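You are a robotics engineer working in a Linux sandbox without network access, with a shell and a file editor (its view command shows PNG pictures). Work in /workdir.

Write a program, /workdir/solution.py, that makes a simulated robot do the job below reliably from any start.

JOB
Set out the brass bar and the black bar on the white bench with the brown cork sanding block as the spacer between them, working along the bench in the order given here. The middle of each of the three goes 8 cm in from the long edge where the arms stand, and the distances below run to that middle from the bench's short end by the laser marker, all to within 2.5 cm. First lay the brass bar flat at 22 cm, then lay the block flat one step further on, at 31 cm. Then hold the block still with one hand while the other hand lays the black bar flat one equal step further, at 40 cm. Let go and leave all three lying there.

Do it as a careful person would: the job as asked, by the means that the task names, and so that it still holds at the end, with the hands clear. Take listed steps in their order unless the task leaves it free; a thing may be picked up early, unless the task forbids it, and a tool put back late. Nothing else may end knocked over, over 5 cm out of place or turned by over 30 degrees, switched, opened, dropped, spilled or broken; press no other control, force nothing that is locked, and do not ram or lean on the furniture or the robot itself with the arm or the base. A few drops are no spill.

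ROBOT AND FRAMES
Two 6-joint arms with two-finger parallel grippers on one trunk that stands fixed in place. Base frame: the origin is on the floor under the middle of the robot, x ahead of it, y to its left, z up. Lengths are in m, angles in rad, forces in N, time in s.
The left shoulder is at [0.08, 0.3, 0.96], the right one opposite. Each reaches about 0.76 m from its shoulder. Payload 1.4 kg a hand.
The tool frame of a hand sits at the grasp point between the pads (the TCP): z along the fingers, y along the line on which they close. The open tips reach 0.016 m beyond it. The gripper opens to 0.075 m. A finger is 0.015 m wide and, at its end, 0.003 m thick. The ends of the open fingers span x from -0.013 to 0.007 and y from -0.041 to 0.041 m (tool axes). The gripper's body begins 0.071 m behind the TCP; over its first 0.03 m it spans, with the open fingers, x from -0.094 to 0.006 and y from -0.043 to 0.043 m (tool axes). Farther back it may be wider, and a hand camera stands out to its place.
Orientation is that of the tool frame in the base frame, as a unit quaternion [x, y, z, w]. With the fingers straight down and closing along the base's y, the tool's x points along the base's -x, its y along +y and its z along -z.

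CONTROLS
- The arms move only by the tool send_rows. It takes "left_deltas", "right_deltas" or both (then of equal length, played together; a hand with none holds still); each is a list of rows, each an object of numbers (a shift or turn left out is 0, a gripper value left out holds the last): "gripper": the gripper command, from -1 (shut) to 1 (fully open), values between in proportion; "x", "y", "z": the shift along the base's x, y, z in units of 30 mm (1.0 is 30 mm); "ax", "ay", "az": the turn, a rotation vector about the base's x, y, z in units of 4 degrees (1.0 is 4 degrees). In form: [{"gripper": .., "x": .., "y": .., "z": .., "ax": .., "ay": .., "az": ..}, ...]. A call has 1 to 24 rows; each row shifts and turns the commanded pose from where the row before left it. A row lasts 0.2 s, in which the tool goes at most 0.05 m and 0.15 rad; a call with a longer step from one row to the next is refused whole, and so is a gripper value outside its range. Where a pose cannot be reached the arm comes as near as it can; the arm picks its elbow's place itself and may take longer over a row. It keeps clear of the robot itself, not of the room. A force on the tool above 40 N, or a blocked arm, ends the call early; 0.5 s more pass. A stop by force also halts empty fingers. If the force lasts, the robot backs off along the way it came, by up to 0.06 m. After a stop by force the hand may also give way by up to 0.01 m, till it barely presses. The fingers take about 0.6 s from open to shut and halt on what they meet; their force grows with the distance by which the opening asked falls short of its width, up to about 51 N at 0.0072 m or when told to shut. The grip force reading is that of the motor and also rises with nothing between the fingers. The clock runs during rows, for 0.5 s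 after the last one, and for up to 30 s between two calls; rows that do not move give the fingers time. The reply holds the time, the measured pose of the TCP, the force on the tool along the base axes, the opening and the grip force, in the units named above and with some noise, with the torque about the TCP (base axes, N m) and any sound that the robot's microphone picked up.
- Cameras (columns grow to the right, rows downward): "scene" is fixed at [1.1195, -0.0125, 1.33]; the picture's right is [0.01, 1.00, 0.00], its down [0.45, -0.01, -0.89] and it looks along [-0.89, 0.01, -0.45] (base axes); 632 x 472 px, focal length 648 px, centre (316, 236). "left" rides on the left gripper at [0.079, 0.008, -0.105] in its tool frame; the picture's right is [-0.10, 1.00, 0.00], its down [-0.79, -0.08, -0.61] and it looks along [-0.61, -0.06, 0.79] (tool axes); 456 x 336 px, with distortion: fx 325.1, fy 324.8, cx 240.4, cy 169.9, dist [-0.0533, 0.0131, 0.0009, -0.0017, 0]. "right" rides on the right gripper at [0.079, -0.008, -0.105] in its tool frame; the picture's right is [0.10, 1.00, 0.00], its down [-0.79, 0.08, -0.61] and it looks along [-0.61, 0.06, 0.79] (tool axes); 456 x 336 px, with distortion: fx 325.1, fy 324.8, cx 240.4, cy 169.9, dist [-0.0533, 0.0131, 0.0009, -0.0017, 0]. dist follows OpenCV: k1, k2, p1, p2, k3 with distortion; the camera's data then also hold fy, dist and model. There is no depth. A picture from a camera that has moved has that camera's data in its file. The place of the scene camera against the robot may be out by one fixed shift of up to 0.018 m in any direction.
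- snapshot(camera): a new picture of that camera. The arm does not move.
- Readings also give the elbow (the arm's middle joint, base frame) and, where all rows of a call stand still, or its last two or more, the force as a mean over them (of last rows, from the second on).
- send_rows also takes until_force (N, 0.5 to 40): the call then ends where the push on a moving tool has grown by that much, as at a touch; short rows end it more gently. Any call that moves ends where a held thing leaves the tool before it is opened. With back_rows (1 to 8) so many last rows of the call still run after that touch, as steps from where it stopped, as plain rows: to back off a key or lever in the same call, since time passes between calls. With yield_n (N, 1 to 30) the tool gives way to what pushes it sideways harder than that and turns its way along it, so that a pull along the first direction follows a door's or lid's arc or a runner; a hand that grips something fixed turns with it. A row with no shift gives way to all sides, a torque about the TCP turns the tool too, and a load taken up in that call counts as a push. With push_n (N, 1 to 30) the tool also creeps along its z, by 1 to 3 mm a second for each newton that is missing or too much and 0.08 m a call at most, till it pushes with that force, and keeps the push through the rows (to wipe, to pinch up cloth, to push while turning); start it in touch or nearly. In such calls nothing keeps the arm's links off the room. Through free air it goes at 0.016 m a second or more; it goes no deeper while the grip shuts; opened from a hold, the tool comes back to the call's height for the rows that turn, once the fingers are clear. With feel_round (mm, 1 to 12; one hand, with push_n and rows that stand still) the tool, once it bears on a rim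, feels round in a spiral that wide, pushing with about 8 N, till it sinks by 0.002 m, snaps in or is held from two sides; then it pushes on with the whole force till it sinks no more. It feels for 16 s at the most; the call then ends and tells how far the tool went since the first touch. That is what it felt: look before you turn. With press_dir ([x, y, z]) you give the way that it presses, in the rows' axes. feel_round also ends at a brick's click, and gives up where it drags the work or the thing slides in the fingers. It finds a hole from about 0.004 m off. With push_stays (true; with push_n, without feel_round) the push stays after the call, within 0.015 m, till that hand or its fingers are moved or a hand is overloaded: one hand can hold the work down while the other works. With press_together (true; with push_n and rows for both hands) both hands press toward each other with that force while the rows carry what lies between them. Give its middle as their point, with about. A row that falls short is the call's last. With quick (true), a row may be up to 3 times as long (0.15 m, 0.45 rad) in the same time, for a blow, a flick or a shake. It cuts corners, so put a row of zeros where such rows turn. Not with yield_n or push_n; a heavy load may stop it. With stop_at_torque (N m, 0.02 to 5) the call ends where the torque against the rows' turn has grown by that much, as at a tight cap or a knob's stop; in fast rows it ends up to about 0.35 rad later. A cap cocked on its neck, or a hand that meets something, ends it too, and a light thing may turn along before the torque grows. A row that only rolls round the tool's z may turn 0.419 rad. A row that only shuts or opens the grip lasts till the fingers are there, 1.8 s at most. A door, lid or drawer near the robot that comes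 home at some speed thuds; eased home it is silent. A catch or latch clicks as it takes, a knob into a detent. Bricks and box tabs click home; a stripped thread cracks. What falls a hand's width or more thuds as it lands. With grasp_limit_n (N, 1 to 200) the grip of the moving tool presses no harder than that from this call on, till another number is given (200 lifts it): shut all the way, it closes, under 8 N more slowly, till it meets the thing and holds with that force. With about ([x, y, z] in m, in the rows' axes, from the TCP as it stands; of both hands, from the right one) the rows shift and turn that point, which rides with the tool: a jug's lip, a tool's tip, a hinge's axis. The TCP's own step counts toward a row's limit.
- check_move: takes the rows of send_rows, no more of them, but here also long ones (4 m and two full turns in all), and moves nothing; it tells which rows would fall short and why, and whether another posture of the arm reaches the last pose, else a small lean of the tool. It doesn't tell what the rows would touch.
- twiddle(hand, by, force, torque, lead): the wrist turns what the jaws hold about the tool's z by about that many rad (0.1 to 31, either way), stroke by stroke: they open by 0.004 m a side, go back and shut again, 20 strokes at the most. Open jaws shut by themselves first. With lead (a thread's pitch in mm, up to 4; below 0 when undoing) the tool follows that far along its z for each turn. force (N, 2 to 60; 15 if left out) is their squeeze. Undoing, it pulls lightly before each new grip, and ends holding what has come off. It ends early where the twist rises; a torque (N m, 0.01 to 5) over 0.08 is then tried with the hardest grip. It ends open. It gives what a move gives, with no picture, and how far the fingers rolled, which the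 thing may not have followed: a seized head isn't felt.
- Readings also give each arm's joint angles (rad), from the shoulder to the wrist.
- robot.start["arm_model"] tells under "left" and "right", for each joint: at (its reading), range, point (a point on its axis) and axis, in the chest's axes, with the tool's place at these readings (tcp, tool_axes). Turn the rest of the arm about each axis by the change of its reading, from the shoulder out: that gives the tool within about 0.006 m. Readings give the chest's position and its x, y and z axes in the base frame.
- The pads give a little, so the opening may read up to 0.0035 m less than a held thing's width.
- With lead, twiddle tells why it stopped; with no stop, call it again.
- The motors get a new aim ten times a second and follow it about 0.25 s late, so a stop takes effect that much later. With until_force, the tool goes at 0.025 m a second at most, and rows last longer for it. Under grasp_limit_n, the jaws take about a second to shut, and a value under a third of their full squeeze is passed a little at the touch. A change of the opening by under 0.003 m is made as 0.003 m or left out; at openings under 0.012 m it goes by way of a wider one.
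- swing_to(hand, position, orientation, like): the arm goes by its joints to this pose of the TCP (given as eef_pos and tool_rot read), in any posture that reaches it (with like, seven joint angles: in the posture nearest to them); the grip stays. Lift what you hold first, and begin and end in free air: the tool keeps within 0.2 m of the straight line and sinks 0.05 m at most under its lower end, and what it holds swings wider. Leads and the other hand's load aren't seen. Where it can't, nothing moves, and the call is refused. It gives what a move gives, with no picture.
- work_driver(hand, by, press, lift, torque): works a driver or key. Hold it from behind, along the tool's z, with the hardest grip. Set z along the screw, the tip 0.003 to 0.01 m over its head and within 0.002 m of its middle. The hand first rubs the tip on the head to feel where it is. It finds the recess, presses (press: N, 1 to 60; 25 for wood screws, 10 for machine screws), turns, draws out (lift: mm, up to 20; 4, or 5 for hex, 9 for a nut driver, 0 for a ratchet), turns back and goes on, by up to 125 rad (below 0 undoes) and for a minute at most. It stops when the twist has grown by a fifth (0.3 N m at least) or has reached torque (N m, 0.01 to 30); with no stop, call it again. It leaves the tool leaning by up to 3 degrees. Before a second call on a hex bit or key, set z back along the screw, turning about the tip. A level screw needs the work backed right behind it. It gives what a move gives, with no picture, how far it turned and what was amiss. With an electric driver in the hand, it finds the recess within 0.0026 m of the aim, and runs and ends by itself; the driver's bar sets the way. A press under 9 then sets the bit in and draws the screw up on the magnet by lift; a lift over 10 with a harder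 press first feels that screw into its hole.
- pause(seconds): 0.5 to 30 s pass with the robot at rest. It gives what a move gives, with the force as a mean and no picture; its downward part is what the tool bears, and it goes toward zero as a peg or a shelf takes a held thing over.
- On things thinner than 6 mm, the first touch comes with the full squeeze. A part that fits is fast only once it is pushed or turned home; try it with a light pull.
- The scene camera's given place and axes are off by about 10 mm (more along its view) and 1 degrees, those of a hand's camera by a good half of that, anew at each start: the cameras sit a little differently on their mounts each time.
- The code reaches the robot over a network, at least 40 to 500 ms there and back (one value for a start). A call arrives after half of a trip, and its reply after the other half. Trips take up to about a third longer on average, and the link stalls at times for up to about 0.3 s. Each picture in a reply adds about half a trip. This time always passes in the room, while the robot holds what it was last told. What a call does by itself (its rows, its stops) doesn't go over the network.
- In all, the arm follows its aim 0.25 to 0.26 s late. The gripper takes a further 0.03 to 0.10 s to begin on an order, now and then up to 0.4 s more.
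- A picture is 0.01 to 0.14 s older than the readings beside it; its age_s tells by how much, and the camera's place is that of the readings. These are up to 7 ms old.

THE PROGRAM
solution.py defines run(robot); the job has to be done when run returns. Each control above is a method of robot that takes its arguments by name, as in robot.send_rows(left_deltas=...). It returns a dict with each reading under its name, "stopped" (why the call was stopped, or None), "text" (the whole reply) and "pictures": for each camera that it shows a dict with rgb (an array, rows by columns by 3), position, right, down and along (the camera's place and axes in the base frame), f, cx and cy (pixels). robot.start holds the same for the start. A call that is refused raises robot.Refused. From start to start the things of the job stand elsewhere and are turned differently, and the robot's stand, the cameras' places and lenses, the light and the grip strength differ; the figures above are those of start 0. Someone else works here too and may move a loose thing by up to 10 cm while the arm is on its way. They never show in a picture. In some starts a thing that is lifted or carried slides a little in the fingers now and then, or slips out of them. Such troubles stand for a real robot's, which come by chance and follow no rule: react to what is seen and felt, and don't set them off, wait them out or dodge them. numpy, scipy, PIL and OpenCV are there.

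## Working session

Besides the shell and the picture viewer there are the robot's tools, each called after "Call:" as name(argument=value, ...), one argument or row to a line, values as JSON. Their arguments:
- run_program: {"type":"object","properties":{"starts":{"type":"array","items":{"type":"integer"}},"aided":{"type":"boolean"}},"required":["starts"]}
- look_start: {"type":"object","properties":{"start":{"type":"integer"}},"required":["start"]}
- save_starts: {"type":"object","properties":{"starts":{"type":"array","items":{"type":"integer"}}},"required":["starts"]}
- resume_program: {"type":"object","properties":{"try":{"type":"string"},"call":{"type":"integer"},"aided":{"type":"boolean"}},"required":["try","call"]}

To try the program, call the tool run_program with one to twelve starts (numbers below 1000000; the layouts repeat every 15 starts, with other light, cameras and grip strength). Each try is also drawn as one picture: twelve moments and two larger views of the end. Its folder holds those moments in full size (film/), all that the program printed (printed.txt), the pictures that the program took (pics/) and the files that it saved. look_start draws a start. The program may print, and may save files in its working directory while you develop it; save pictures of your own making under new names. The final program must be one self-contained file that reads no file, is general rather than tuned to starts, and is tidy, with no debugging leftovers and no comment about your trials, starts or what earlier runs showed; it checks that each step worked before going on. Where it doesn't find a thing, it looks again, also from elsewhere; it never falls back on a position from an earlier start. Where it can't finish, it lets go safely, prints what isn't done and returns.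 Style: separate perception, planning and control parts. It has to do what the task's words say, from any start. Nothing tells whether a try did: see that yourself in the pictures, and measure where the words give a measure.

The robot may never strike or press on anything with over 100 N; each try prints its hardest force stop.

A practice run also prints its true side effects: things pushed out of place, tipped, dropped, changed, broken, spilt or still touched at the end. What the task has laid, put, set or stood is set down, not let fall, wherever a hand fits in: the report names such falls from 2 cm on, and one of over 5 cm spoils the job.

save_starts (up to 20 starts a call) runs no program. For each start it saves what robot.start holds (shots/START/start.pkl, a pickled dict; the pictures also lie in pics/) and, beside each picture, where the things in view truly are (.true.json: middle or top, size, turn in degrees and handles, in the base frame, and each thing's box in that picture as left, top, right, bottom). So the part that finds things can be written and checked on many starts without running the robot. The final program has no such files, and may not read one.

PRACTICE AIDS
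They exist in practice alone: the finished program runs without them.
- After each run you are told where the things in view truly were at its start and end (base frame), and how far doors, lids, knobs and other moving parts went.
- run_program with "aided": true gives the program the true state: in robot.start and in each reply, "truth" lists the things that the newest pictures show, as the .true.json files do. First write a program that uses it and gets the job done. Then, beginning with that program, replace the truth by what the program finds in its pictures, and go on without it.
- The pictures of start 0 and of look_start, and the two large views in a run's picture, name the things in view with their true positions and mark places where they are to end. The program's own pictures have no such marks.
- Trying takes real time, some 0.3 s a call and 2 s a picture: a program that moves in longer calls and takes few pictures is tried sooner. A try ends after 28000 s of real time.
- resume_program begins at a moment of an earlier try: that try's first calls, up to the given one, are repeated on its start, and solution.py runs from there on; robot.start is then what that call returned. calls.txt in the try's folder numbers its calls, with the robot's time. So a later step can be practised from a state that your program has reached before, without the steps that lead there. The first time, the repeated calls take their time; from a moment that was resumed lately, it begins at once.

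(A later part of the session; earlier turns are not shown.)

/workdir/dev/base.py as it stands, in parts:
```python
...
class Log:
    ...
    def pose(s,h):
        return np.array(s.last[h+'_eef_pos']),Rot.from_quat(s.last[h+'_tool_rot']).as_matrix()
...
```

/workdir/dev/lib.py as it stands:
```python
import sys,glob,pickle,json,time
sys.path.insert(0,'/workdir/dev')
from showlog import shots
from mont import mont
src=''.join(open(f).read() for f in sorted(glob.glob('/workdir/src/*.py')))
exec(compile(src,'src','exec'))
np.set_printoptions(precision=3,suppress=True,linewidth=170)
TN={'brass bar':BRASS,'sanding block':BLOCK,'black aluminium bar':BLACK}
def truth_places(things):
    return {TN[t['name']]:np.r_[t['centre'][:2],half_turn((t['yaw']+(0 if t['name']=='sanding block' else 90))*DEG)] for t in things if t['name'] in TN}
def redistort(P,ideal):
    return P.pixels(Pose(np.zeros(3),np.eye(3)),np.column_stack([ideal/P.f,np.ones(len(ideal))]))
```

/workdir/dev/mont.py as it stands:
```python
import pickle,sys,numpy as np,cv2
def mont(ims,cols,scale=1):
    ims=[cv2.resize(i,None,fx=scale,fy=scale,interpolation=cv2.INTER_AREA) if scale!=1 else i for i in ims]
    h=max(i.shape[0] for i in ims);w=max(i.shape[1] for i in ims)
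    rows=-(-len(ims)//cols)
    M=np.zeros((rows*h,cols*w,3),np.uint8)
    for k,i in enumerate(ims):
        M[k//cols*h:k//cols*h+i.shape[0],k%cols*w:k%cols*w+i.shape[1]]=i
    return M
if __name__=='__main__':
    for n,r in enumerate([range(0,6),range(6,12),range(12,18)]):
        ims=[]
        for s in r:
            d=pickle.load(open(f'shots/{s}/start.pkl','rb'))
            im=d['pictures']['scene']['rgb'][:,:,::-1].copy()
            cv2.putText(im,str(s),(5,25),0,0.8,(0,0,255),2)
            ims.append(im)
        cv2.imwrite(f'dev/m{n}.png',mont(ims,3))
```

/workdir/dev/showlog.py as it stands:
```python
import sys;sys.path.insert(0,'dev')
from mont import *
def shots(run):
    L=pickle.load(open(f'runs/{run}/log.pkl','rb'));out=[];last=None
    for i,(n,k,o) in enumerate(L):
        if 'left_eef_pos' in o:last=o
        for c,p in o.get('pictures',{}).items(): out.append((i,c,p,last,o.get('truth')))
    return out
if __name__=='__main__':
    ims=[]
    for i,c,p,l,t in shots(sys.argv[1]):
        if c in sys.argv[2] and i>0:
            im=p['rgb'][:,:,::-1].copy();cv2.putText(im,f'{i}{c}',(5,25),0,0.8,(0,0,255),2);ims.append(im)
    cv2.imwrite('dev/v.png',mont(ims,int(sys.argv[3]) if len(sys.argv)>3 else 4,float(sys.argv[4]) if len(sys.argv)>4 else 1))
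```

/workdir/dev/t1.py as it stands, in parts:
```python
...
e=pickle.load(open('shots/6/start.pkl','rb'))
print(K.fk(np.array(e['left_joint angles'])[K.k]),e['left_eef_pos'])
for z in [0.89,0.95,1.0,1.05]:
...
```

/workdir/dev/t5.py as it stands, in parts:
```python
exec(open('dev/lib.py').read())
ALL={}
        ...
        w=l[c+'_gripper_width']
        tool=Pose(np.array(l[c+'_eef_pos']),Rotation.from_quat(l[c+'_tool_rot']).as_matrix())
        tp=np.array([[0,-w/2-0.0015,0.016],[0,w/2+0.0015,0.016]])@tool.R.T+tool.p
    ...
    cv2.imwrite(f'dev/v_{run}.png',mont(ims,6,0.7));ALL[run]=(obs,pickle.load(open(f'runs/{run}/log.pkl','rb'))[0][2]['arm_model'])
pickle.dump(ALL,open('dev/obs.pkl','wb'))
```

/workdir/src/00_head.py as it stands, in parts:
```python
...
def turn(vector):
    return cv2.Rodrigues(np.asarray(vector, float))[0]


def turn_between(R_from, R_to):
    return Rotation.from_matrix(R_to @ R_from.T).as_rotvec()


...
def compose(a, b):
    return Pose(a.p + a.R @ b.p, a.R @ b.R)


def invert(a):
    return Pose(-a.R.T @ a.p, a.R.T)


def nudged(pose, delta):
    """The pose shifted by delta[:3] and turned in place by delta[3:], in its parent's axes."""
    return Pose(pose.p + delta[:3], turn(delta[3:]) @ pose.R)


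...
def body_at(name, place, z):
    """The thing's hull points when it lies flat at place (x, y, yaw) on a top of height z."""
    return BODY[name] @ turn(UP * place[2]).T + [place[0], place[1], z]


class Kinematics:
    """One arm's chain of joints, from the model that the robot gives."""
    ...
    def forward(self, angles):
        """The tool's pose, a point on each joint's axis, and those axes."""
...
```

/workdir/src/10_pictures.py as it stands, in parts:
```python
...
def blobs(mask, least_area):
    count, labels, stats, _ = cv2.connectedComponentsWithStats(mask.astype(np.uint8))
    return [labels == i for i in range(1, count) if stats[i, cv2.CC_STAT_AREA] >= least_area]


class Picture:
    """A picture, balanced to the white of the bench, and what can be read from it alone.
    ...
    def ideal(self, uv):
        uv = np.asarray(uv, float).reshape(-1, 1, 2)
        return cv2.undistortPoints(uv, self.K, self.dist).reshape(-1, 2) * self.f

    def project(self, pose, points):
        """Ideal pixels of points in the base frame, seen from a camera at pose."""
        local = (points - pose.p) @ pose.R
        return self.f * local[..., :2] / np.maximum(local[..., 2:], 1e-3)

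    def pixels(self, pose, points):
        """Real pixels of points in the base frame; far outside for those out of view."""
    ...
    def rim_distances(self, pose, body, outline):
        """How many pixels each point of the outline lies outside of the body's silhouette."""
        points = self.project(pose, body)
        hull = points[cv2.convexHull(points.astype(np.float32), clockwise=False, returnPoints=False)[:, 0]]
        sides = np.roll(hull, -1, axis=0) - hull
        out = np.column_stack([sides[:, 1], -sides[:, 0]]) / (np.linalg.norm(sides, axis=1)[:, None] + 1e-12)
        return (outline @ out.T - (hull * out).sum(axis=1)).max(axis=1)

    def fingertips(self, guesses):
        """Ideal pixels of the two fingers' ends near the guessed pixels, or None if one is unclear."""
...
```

View /workdir/dev/v_005_start6.png

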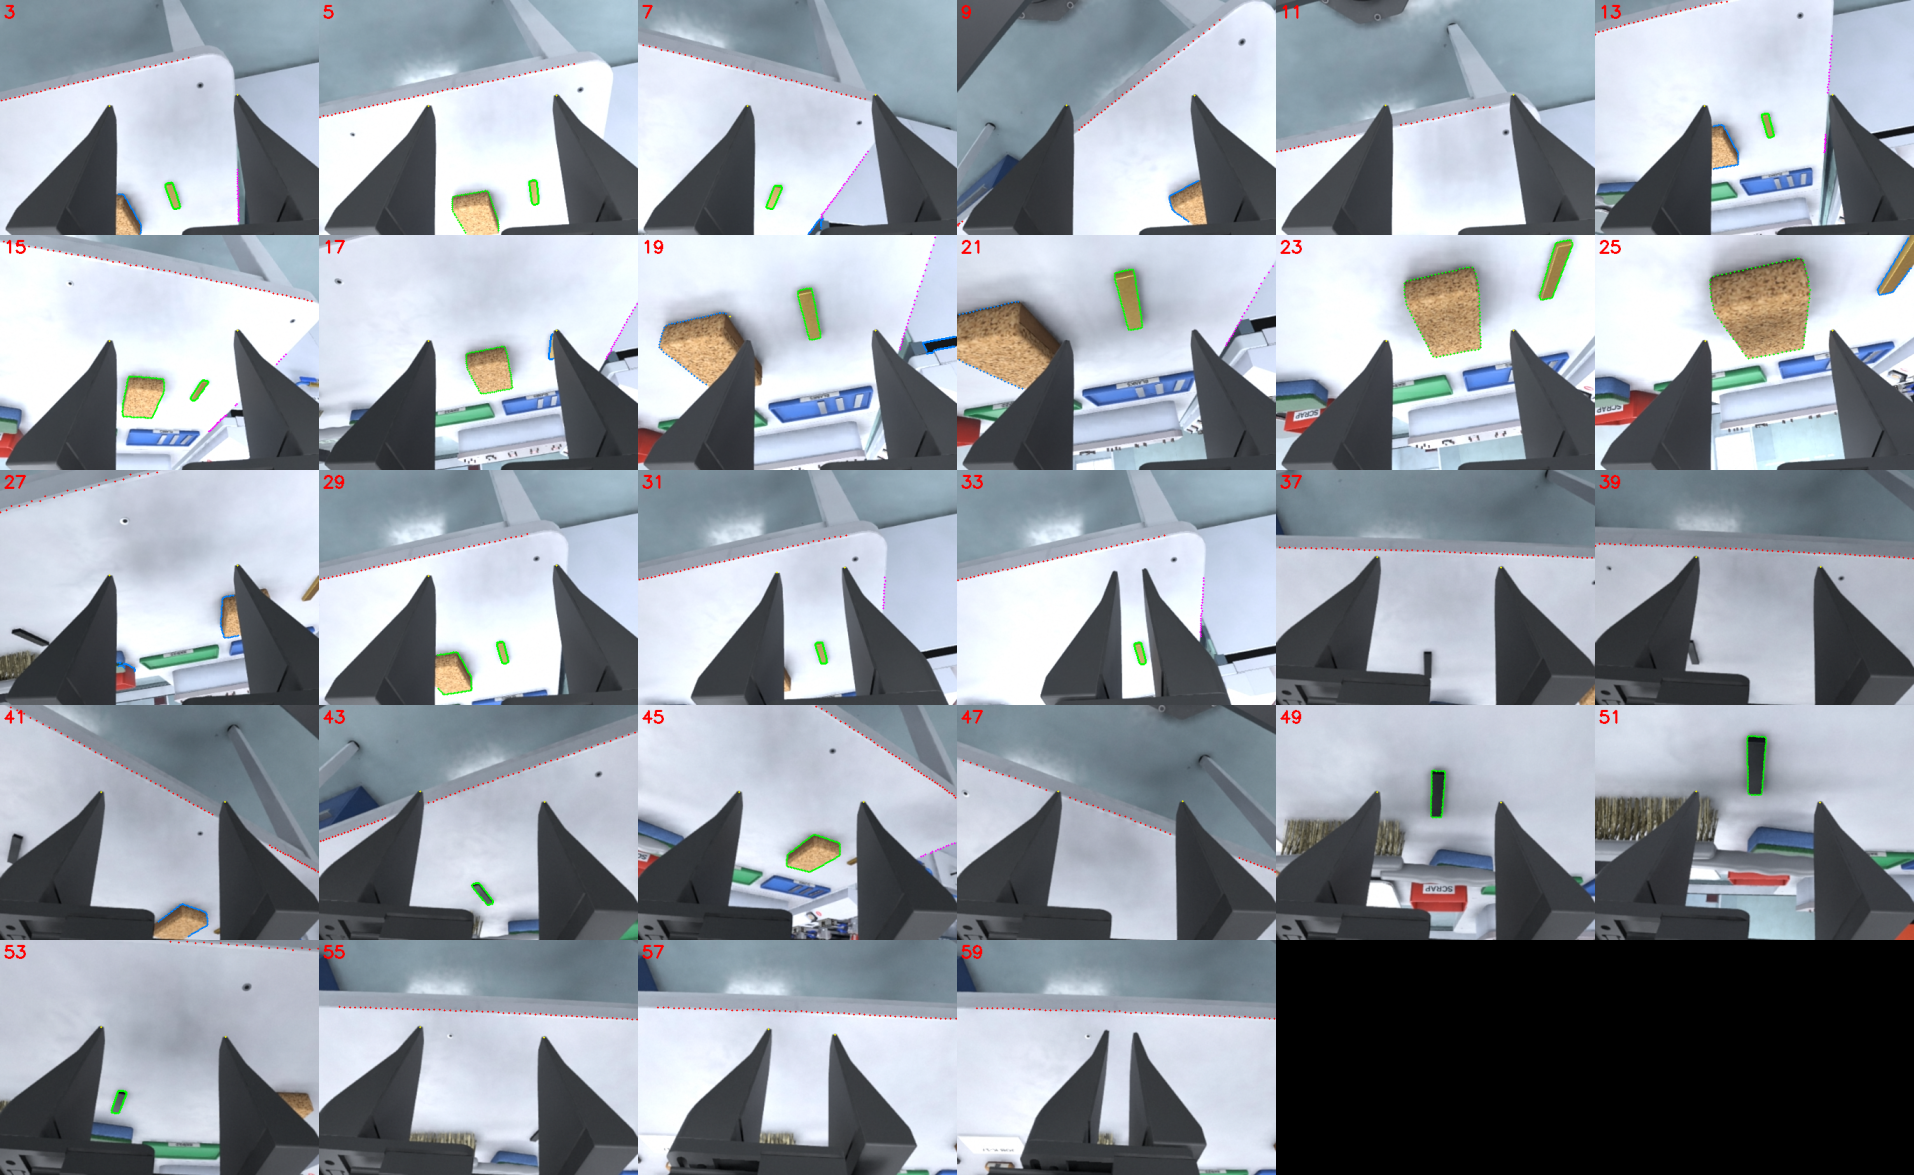

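```bash
cd /workdir; cat > dev/t6.py <<'E'
exec(open('dev/lib.py').read())
from scipy.optimize import least_squares
ALL=pickle.load(open('dev/obs.pkl','rb'))
def edge_res(P,pose,pts,p0,d):
    n=pose.R.T@np.cross(p0-pose.p,d)
    return (pts@n[:2]+P.f*n[2])/np.linalg.norm(n[:2])
for run,(obs,am) in ALL.items():
  for h in HANDS:
    K=Kinematics(am[h],np.array([0,0,0.96]))
    O=[o for o in obs if o['c']==h]
    for o in O:
        o['P']=Picture(h,o['p']);l=o['l']
        o['tool']=Pose(np.array(l[h+'_eef_pos']),Rotation.from_quat(l[h+'_tool_rot']).as_matrix())
        o['mount']=compose(invert(o['tool']),o['P'].given)
        _,o['pts'],o['ax']=K.forward(np.array(l[h+'_joint angles'])[K.used])
        o['J']=np.vstack([np.cross(o['ax'],o['tool'].p-o['pts']).T,o['ax'].T])
    def tooltrue(o,x):
        t=nudged(o['tool'],o['J']@x[:6]+np.r_[x[21:24],0,0,0])
        return compose(t,Pose(x[6:9],turn(x[9:12])))
    def pres(o,x,e):
        t=nudged(tooltrue(o,x),e);m=nudged(o['mount'],x[12:18]);cam=compose(t,m);P=o['P'];r=[]
        for n,s in o['S'].items():
            s=Sighting(*s)
            if s.whole and n in o['T']:r.append(P.rim_distances(cam,body_at(n,o['T'][n],0.875),s.outline)*np.sqrt(10/len(s.outline)))
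        if o['e1'] is not None:r.append(edge_res(P,cam,o['e1'],np.array([o['xe']+x[18],0,0.875]),np.array([0,1.,0]))*np.sqrt(6/len(o['e1'])))
        if o['e2'] is not None and h=='left':r.append(edge_res(P,cam,o['e2'],np.array([0,o['ye']+x[19],0.875]),np.array([1.,0,0]))*np.sqrt(3/len(o['e2'])))
        if o['tips'] is not None and abs(o['tips'][0,1]-np.median([q['tips'][0,1] for q in O if q['tips'] is not None]))<4:
            w=o['w']/2+0.0015
            r.append((P.project(m,np.array([[x[20],-w,0.016],[x[20],w,0.016]]))-o['tips']).ravel()*0.5)
        return np.concatenate(r) if r else np.zeros(0)
    for name,sj,st,sr in[('tool',1e-5,0.006,4),('joint',3,1e-5,1e-3),('both',1,0.005,4)]:
        sig=np.r_[np.ones(6)*sj*DEG,[st]*3,[sr*DEG]*3,[0.004]*3,[0.5*DEG]*3,0.005,0.005,0.003,[1e-6]*3]
        f=lambda z:np.concatenate([pres(o,z*sig,np.zeros(6)) for o in O]+[z])
        s=least_squares(f,np.zeros(24),loss='soft_l1',diff_step=None,max_nfev=30,jac=lambda z:np.column_stack([(f(z+1e-2*e)-f(z))/1e-2 for e in np.eye(24)]) if 0 else (lambda r0:np.column_stack([(f(z+1e-2*e)-r0)/1e-2 for e in np.eye(24)]))(f(z)));x=s.x*sig
        print(run,h,name,f'cost {s.cost:.0f}','j',(x[:6]/DEG).round(1),'t',(x[6:9]*1e3).round(1),(x[9:12]/DEG).round(1),'m',(x[12:15]*1e3).round(1),(x[15:18]/DEG).round(1),'e',(x[18:21]*1e3).round(1))
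    # tcp error per pose
    E=np.array([np.r_[(tooltrue(o,x).p-o['tool'].p)*1e3,turn_between(o['tool'].R,tooltrue(o,x).R)/DEG] for o in O])
    print('    tcp err mean',E.mean(0).round(1),'sd',E.std(0).round(1))
E
time python3 dev/t6.py
```

```text
005_start1 left tool cost 580 j [ 0.  0.  0.  0. -0.  0.] t [ 3.5  1.1 -5.3] [ 1.8  1.  -1.6] m [-6.  -4.5  8.6] [ 0.3 -0.  -0.9] e [-2.  -4.1  5.9]
005_start1 left joint cost 186 j [-0.9  0.2  0.1  0.5 -2.2  1.1] t [ 0.  0. -0.] [-0. -0. -0.] m [-4.8 -3.9  5.8] [ 0.4 -0.8 -1. ] e [-1.  -5.7  3.6]
005_start1 left both cost 150 j [-0.8  0.3  0.8 -0.3 -2.1  0.4] t [ 0.5  0.1 -8.3] [-0.  -0.4 -1. ] m [-8.6 -4.2  8.7] [ 0.4 -0.1 -0.9] e [ 0.3 -5.5  3.2]
    tcp err mean [-4.2 -1.   2.8 -1.8  1.1  1.7] sd [1.6 1.4 1.7 0.3 0.3 0.5]
005_start1 right tool cost 62 j [-0.  0.  0.  0.  0. -0.] t [ 4.1  0.7 -7.8] [1.9 0.2 0.1] m [-5.6  7.3  1.8] [-0.1 -0.1 -0.1] e [-3.5  0.   6.5]
005_start1 right joint cost 41 j [ 0.1  1.2 -2.9  2.8  0.4 -0.2] t [ 0. -0. -0.] [ 0. -0.  0.] m [-0.1 10.3  2.7] [ 0.9 -0.9  0.4] e [-2.6 -0.  10.5]
005_start1 right both cost 39 j [-0.2  0.9 -1.9  2.  -0.1 -0.4] t [ 3.   2.4 -3.2] [ 1.8 -0.6  0.5] m [-5.4  7.4  2. ] [-0.1 -0.2 -0. ] e [-2.4 -0.   6.4]
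    tcp err mean [-3.7  1.   5.9 -2.   0.2 -0.5] sd [0.7 1.  1.9 0.2 0.4 0.3]
005_start6 left tool cost 775 j [-0.  0.  0.  0.  0. -0.] t [ 4.8 -1.8  0.6] [-4.4 -1.9  4.9] m [-1.7 -2.3  4.2] [0.2 0.  0.1] e [-3.3 -5.3  2.3]
005_start6 left joint cost 164 j [ 1.7  0.1 -0.8  1.2  3.5 -3.8] t [ 0. -0. -0.] [ 0. -0.  0.] m [ 4.4 -1.3  5.1] [ 0.3 -0.6  0.6] e [-4.6 -4.6  7.3]
005_start6 left both cost 156 j [ 1.4  0.2 -0.9  1.2  3.4 -0.1] t [ 5.3  1.2 -0.2] [-0.1 -0.7  4.5] m [-1.3 -2.6  4.1] [ 0.1  0.  -0. ] e [-4.1 -4.5  2.7]
    tcp err mean [-5.5  4.   1.9  4.1 -1.3 -5.2] sd [0.8 2.6 1.2 0.8 0.6 0.9]
005_start6 right tool cost 67 j [ 0.  0.  0.  0. -0. -0.] t [ 6.1  2.5 -9.5] [0.9 1.7 3.3] m [-2.7  3.6 -1.9] [-0. -0.  0.] e [-1.8  0.   3.5]
005_start6 right joint cost 48 j [-0.4  2.  -3.6  3.2 -0.6  2.5] t [ 0. -0. -0.] [ 0. -0.  0.] m [ 4.8  6.2 -3.1] [ 0.8 -0.   0.5] e [-0.8 -0.  10.4]
005_start6 right both cost 37 j [-0.1  1.1 -0.4  0.4 -0.3  0.1] t [ 2.   2.1 -8.6] [0.8 1.  3.2] m [-3.   3.5 -1.8] [-0.1 -0.2 -0. ] e [1.3 0.  2.9]
    tcp err mean [-3.   2.3  5.2 -0.6  2.  -3.4] sd [1.5 0.8 2.  0.7 0.2 0.1]
005_start10 left tool cost 17659 j [ 0.  0.  0.  0.  0. -0.] t [-36.2  54.7 -98.1] [12.  22.   3.3] m [ -3.6   3.4 -11.2] [-0.   0.5 -0.2] e [ 6.6  1.6 -7. ]
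005_start10 left joint cost 15910 j [5.2 1.8 6.6 0.6 8.4 9.6] t [-0.  0. -0.] [0. 0. 0.] m [-99.9 121.2 -99.3] [19.  13.  12.9] e [  9.9  -4.7 -93.7]
005_start10 left both cost 15305 j [ 5.6  0.4  8.4  0.2  8.2 -1. ] t [-51.6  77.9 -86.6] [21.7 11.5  2.6] m [ -5.    4.7 -11.1] [0.4 0.1 0. ] e [ 7.5 -4.2 -9.7]
    tcp err mean [ 14.   57.1  59.6 -10.7  19.3  -9.3] sd [27.7 12.3  5.2  3.1  4.9  2.8]
005_start10 right tool cost 59 j [-0.  0.  0.  0.  0. -0.] t [ 6.   1.6 -4.9] [1.1 0.4 1.5] m [-1.3 -4.5  1. ] [ 0.2 -0.1  0.2] e [-2.3 -0.   2.1]
005_start10 right joint cost 47 j [ 0.2  0.4 -1.5  1.4  0.7  1.5] t [ 0.  0. -0.] [ 0.  0. -0.] m [ 6.2 -3.9  0.1] [0.5 0.1 0.2] e [-2.8  0.   9.7]
005_start10 right both cost 43 j [ 0.1  0.3 -0.7  0.7  0.5 -0.1] t [ 6.5  2.3 -3.3] [0.6 0.3 1.7] m [-0.9 -5.   1. ] [ 0.1 -0.1  0.1] e [-2.2 -0.   2.5]
    tcp err mean [-6.1  0.7  3.8 -0.9  0.3 -1.7] sd [0.6 1.7 1.4 0.3 0.2 0.1]
005_start13 left tool cost 573 j [-0.  0.  0.  0.  0. -0.] t [ 5.6  0.5 -4.8] [-0.4  1.  -2.2] m [-2.7  5.2  1.8] [ 0.1 -0.  -0.3] e [-2.3 -2.6  5.2]
005_start13 left joint cost 233 j [-0.7  1.1 -1.2  2.  -0.8  1.6] t [ 0.  0. -0.] [-0. -0. -0.] m [-0.5  5.2  0.7] [ 0.  -0.6 -0.4] e [-1.6 -4.5  5. ]
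005_start13 left both cost 221 j [-0.7  1.  -0.5  1.4 -0.8  0.1] t [ 1.3 -1.3 -4.9] [-0.1 -0.3 -1.7] m [-4.8  5.3  1.7] [ 0.1  0.1 -0.3] e [-1.  -4.5  3.3]
    tcp err mean [-4.7  0.6  2.3 -0.1  1.7  2.3] sd [1.1 1.1 2.4 0.5 0.1 0.2]
005_start13 right tool cost 410 j [ 0. -0. -0. -0. -0. -0.] t [4.2 6.5 0.1] [-0.2 -3.1  0.4] m [ 0.1 -3.4 -4.2] [ 0.2 -0.1 -0.1] e [1.3 0.  0.9]
005_start13 right joint cost 73 j [ 0.6 -0.5  0.7 -2.4  0.1  0. ] t [ 0. -0. -0.] [-0. -0.  0.] m [10.2 -3.  -5.6] [ 0.2 -0.8  0.5] e [ 1.1 -0.   8. ]
005_start13 right both cost 59 j [ 0.8 -0.5  0.8 -2.6  0.2 -0.2] t [ 8.  -1.4 -3.6] [-0.2 -0.4  0.9] m [ 0.5 -3.5 -4.3] [ 0.1 -0.1 -0.1] e [ 1.2 -0.   1.2]
    tcp err mean [-3.7  4.   0.5  1.3 -2.4  0. ] sd [1.5 2.2 0.4 0.5 0.3 0. ]
real	0m29.911s
user	0m53.973s
sys	0m0.731s
```

```bash
cd /workdir; cat > dev/t7.py <<'E'
exec(open('dev/lib.py').read())
ALL=pickle.load(open('dev/obs.pkl','rb'))
for o in ALL['005_start10'][0][:16]:
    print(o['i'],' | '.join(f"{n[:5]} {((s[2]-o['T'][n])*[1000,1000,57.3]).round() if n in o['T'] else 'NT'} {int(s[3])} {s[4]:.2f}" for n,s in o['S'].items()))
# tips vs opening
for run,(obs,am) in ALL.items():
  for h in HANDS:
    W=[];D=[]
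    for o in [q for q in obs if q['c']==h][-3:]:
        P=Picture(h,o['p']);m=P.fingers.copy();m[185:]=0;m[:,:120]=0;m[:,390:]=0
        B=sorted(blobs(m,100),key=lambda b:-b.sum())[:2];t=[]
        for b in B:
            r,c=np.nonzero(b);e=r<=r.min()+2;t.append((c[e].mean(),r.min()-0.5))
        t=P.ideal(t);W.append(o['w']);D.append(np.linalg.norm(t[0]-t[1]))
    if len(D)==3:
        a,b=np.polyfit(W,D,1);print(run,h,np.round(D,1),'depth',round(325/a,4),'delta',round(b/a/2,4))
X={h:[] for h in HANDS}
for s in range(20):
    d=pickle.load(open(f'shots/{s}/start.pkl','rb'))
    for h in HANDS:
        P=Picture(h,d['pictures'][h]);tool=Pose(np.array(d[h+'_eef_pos']),Rotation.from_quat(d[h+'_tool_rot']).as_matrix());m=compose(invert(tool),P.given)
        tp=np.array([[0,-0.039,0.016],[0,0.039,0.016]]);t=P.fingertips(P.pixels(m,tp))
        if t is None:print(s,h,'none');continue
        rays=np.column_stack([t/P.f,[1,1]])@m.R.T
        A=np.column_stack([-rays[0],rays[1]]);k=np.linalg.lstsq(A,[0,0.078,0],rcond=None)[0]
        X[h].append(np.r_[m.p+(rays[0]*k[0]+rays[1]*k[1])/2,m.p,k.mean()])
for h in HANDS:print(h,(np.median(X[h],0)*1e3).round(1),(np.std(X[h],0)*1e3).round(1))
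print((np.array(X['left'])*1e3).round(1)[[0,1,2,3,15]])
E
python3 dev/t7.py
```

```text
3 brass [ 2. -2.  2.] 1 0.27 | cork  [6. 4. 1.] 0 0.12
5 brass [-9. -8.  2.] 1 0.30 | cork  [-3.  0.  2.] 0 0.26
7 brass [-5. -3.  2.] 1 0.33
9 brass [-14. -12.   1.] 0 0.22
11 
13 brass [11. -8.  1.] 1 0.24 | cork  [17. -6.  1.] 0 0.15
15 brass [-14. -18.   1.] 1 0.47 | cork  [-12.  -6.   1.] 1 0.45
17 brass [ -3. -14.   1.] 1 0.31 | cork  [ 2. -6.  1.] 1 0.41 | black [ 88. 609. -82.] 0 0.49
19 brass [10. -6.  1.] 1 0.20
21 brass [14. -4.  0.] 1 0.21 | cork  [ -2.  18. -86.] 0 0.21 | black [ 89. 608. -83.] 1 1.15
23 brass [  9. -14.   1.] 0 0.22 | cork  [10. -7.  1.] 1 0.33
25 cork  [15. -4.  0.] 1 0.43
27 black [ 47. -17.   3.] 0 0.28
29 brass [ 2. -5.  1.] 1 0.31 | cork  [9. 0. 1.] 1 0.21
31 brass [ 1. -4.  1.] 1 0.27
33 brass [ 1. -4.  2.] 0 0.14
005_start1 left [197.2 103.6  46.2] depth 0.1291 delta 0.0016
005_start1 right [189.3  99.9  44.3] depth 0.1344 delta 0.0017
005_start6 left [184.9  97.8  43.2] depth 0.1377 delta 0.0016
005_start6 right [179.5  95.3  42.3] depth 0.1422 delta 0.0017
005_start10 left [165.6  87.3  38.9] depth 0.1539 delta 0.0017
005_start10 right [179.4  94.7  41.9] depth 0.1419 delta 0.0017
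005_start13 left [183.4  96.9  42.7] depth 0.1386 delta 0.0016
005_start13 right [171.5  91.1  39.9] depth 0.1483 delta 0.0017
left [   5.3   -0.8   15.5   79.1    7.7 -103.6  138.1] [6.3 4.8 7.4 1.3 0.6 1.6 7.9]
right [   6.1   -1.1   14.6   79.3   -7.8 -104.1  138.7] [6.1 4.2 8.7 0.7 0.5 0.2 9.4]
[[  13.6   -0.9   15.9   78.3    7.7 -104.   134.8]
 [  12.1    4.1    7.2   78.9    7.7 -103.8  128.7]
 [  -5.6   -7.3   33.3   74.1    6.8  -97.1  152.5]
 [  15.5    4.9    7.    79.6    8.3 -103.8  127. ]
 [  -2.2   -0.4   30.7   76.8    6.7 -100.5  152.3]]
```

```bash
cd /workdir; python3 - <<'E'
s=open('dev/t6.py').read()
s=s.replace("if s.whole and n in o['T']:","if s.whole and n in o['T'] and np.linalg.norm(s.place[:2]-o['T'][n][:2])<0.08:")
s=s.replace("w=o['w']/2+0.0015","w=o['w']/2+0.00165").replace("[x[20],-w,0.016],[x[20],w,0.016]","[0.005,-w,0.016],[0.005,w,0.016]").replace("[0.004]*3","[0.007]*3")
s=s.replace("[('tool',1e-5,0.006,4),('joint',3,1e-5,1e-3),('both',1,0.005,4)]","[('joint',3,1e-5,1e-3),('both',2,0.004,1)]")
s+='''
    print('    mount sd',(np.std([o['mount'].p for o in O],0)*1e3).round(2),(np.mean([o['mount'].p for o in O],0)*1e3).round(1))
    N=[]
    for o in O:
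        sg=np.r_[[0.002]*3,[0.7*DEG]*3]
        if len(pres(o,x,np.zeros(6)))>30:
            q=least_squares(lambda z:np.r_[pres(o,x,z*sg)*2,z],np.zeros(6),loss='soft_l1');N.append(q.x*np.r_[2,2,2,.7,.7,.7])
    print('    nuisance rms',np.sqrt(np.mean(np.square(N),0)).round(2),len(N))
'''
open('dev/t6.py','w').write(s)
E
OMP_NUM_THREADS=1 OPENBLAS_NUM_THREADS=1 python3 dev/t6.py
```

```text
005_start1 left joint cost 181 j [-0.9  0.2 -0.2  0.7 -2.3  0.9] t [-0.  0. -0.] [ 0. -0. -0.] m [-3.9 -4.6  6.9] [ 0.3 -0.9 -1.2] e [-1.3 -5.6 -0. ]
005_start1 left both cost 146 j [-0.8  0.2  0.9 -0.3 -2.1  1. ] t [-1.6  0.6 -8. ] [ 0.  -0.4 -0.2] m [-6.6 -4.4  8.2] [ 0.4 -0.1 -0.9] e [ 0.3 -5.5 -0. ]
    tcp err mean [-2.2 -0.9  2.7 -1.9  1.   1.6] sd [1.6 1.4 1.3 0.3 0.3 0.5]
    mount sd [0.2  0.25 0.18] [  79.     7.7 -103.7]
    nuisance rms [1.01 1.04 1.45 0.08 0.43 0.18] 16
005_start1 right joint cost 47 j [ 0.2  1.  -1.9  2.3  0.2 -0.1] t [ 0.  0. -0.] [ 0. -0.  0.] m [-3.8 10.4  1.8] [ 1.  -1.3  0.4] e [-1.6 -0.   0. ]
005_start1 right both cost 36 j [-0.1  1.1 -2.4  2.4  0.  -0. ] t [ 4.8  1.4 -1.4] [ 1.3 -0.7  0. ] m [-6.6  8.   1.5] [ 0.1 -0.2  0.1] e [-2.5  0.   0. ]
    tcp err mean [-4.8  0.4  5.3 -1.7  0.2 -0.3] sd [0.5 1.3 2.3 0.2 0.3 0.2]
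    mount sd [0.26 0.16 0.17] [  79.2   -8.3 -104.1]
    nuisance rms [0.67 0.42 0.43 0.08 0.16 0.24] 12
005_start6 left joint cost 166 j [ 1.7  0.  -0.4  0.9  3.5 -3.9] t [ 0. -0. -0.] [ 0. -0.  0.] m [ 3.  -1.4  3.8] [ 0.4 -0.5  0.5] e [-4.  -4.8 -0. ]
005_start6 left both cost 152 j [ 1.4  0.2 -0.9  1.2  3.4 -3.5] t [ 2.5 -1.8  0.2] [-0.1 -0.5  1. ] m [ 1.5 -2.5  3.9] [ 0.1 -0.1  0. ] e [-4.1 -4.5  0. ]
    tcp err mean [-3.   3.9  2.1  4.1 -1.2 -5.1] sd [0.8 2.5 0.7 0.8 0.6 0.9]
    mount sd [0.26 0.16 0.15] [  79.1    7.4 -103.7]
    nuisance rms [1.26 0.91 1.48 0.23 0.33 0.21] 15
005_start6 right joint cost 50 j [-0.3  1.7 -2.2  2.1 -0.5  2.6] t [ 0. -0. -0.] [0. 0. 0.] m [ 0.5  5.9 -5. ] [0.7 0.  0.5] e [ 0.6 -0.  -0. ]
005_start6 right both cost 36 j [-0.2  1.3 -1.   1.  -0.3  2.6] t [ 0.9  0.2 -7. ] [0.7 0.5 0.5] m [-1.2  4.1 -2.6] [0.1 0.1 0.1] e [0.9 0.  0. ]
    tcp err mean [-1.3  2.5  5.4 -0.5  1.7 -3.3] sd [1.2 0.6 2.  0.6 0.2 0.1]
    mount sd [0.23 0.26 0.41] [  79.5   -8.1 -104.3]
    nuisance rms [0.62 0.24 0.73 0.14 0.22 0.33] 12
005_start10 left joint cost 138 j [ 1.   0.4 -0.8  1.8  2.2 -0.6] t [ 0. -0. -0.] [ 0. -0.  0.] m [ 12.3   4.5 -11.6] [ 0.2 -0.6  0.2] e [-3.2 -5.1 -0. ]
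005_start10 left both cost 127 j [ 0.7  0.5 -1.1  1.9  2.1 -0.3] t [ 2.1 -1.5 -1.8] [-0.2 -0.4  0.7] m [ 10.3   4.  -11. ] [ 0.1 -0.1 -0.1] e [-3.  -4.7 -0. ]
    tcp err mean [-5.3  1.3  3.2  2.6  0.5 -1.3] sd [0.7 1.1 1.8 0.2 0.4 0.5]
    mount sd [0.23 0.18 0.16] [  78.1    8.  -101.7]
    nuisance rms [1.46 0.66 1.37 0.16 0.32 0.13] 16
005_start10 right joint cost 59 j [ 0.2  0.2 -0.5  0.6  0.5  1.6] t [ 0.  0. -0.] [ 0.  0. -0.] m [ 3.4 -3.5 -3.3] [0.7 0.3 0.2] e [-2. -0.  0.]
005_start10 right both cost 42 j [ 0.1  0.3 -0.9  0.8  0.6  1.3] t [ 4.   0.9 -2.5] [0.5 0.2 0.2] m [ 1.5 -4.8  0.4] [0.2 0.  0.1] e [-2.3 -0.  -0. ]
    tcp err mean [-3.6  0.8  3.8 -0.8  0.1 -1.6] sd [0.5 1.1 1.  0.3 0.2 0.1]
    mount sd [0.38 0.16 0.15] [  79.3   -7.3 -104.2]
    nuisance rms [0.68 0.23 1.66 0.09 0.32 0.25] 12
005_start13 left joint cost 229 j [-0.7  1.1 -1.2  2.  -0.8  1.6] t [ 0.  0. -0.] [-0. -0. -0.] m [-0.5  5.2  0.5] [ 0.  -0.6 -0.4] e [-1.6 -4.4 -0. ]
005_start13 left both cost 219 j [-0.7  1.1 -0.6  1.5 -0.8  1.2] t [-0.4 -0.5 -4.3] [-0.2 -0.3 -0.6] m [-2.7  5.5  1.4] [ 0.1 -0.  -0.3] e [-1.  -4.4 -0. ]
    tcp err mean [-2.8  0.7  2.3 -0.1  1.8  2.3] sd [1.  1.1 2.1 0.5 0.1 0.2]
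    mount sd [0.31 0.26 0.25] [  79.9    7.4 -103.6]
    nuisance rms [0.97 1.39 1.74 0.23 0.5  0.2 ] 15
005_start13 right joint cost 73 j [ 0.7 -0.8  1.4 -2.9  0.1  0.4] t [ 0. -0. -0.] [ 0. -0.  0.] m [ 8.  -3.4 -8.2] [ 0.3 -0.5  0.3] e [ 1.3 -0.   0. ]
005_start13 right both cost 56 j [ 0.8 -0.6  1.1 -2.8  0.2  0.6] t [ 3.5 -1.9 -3.8] [-0.2 -0.3  0.2] m [ 4.6 -3.3 -4.8] [ 0.2 -0.1 -0.1] e [ 1.2  0.  -0. ]
    tcp err mean [ 0.2  4.4  0.8  1.3 -2.3  0.1] sd [1.7 1.6 1.  0.5 0.3 0. ]
    mount sd [0.17 0.27 0.2 ] [  80.    -7.4 -104.1]
    nuisance rms [1.33 0.66 0.98 0.17 0.19 0.2 ] 11
```

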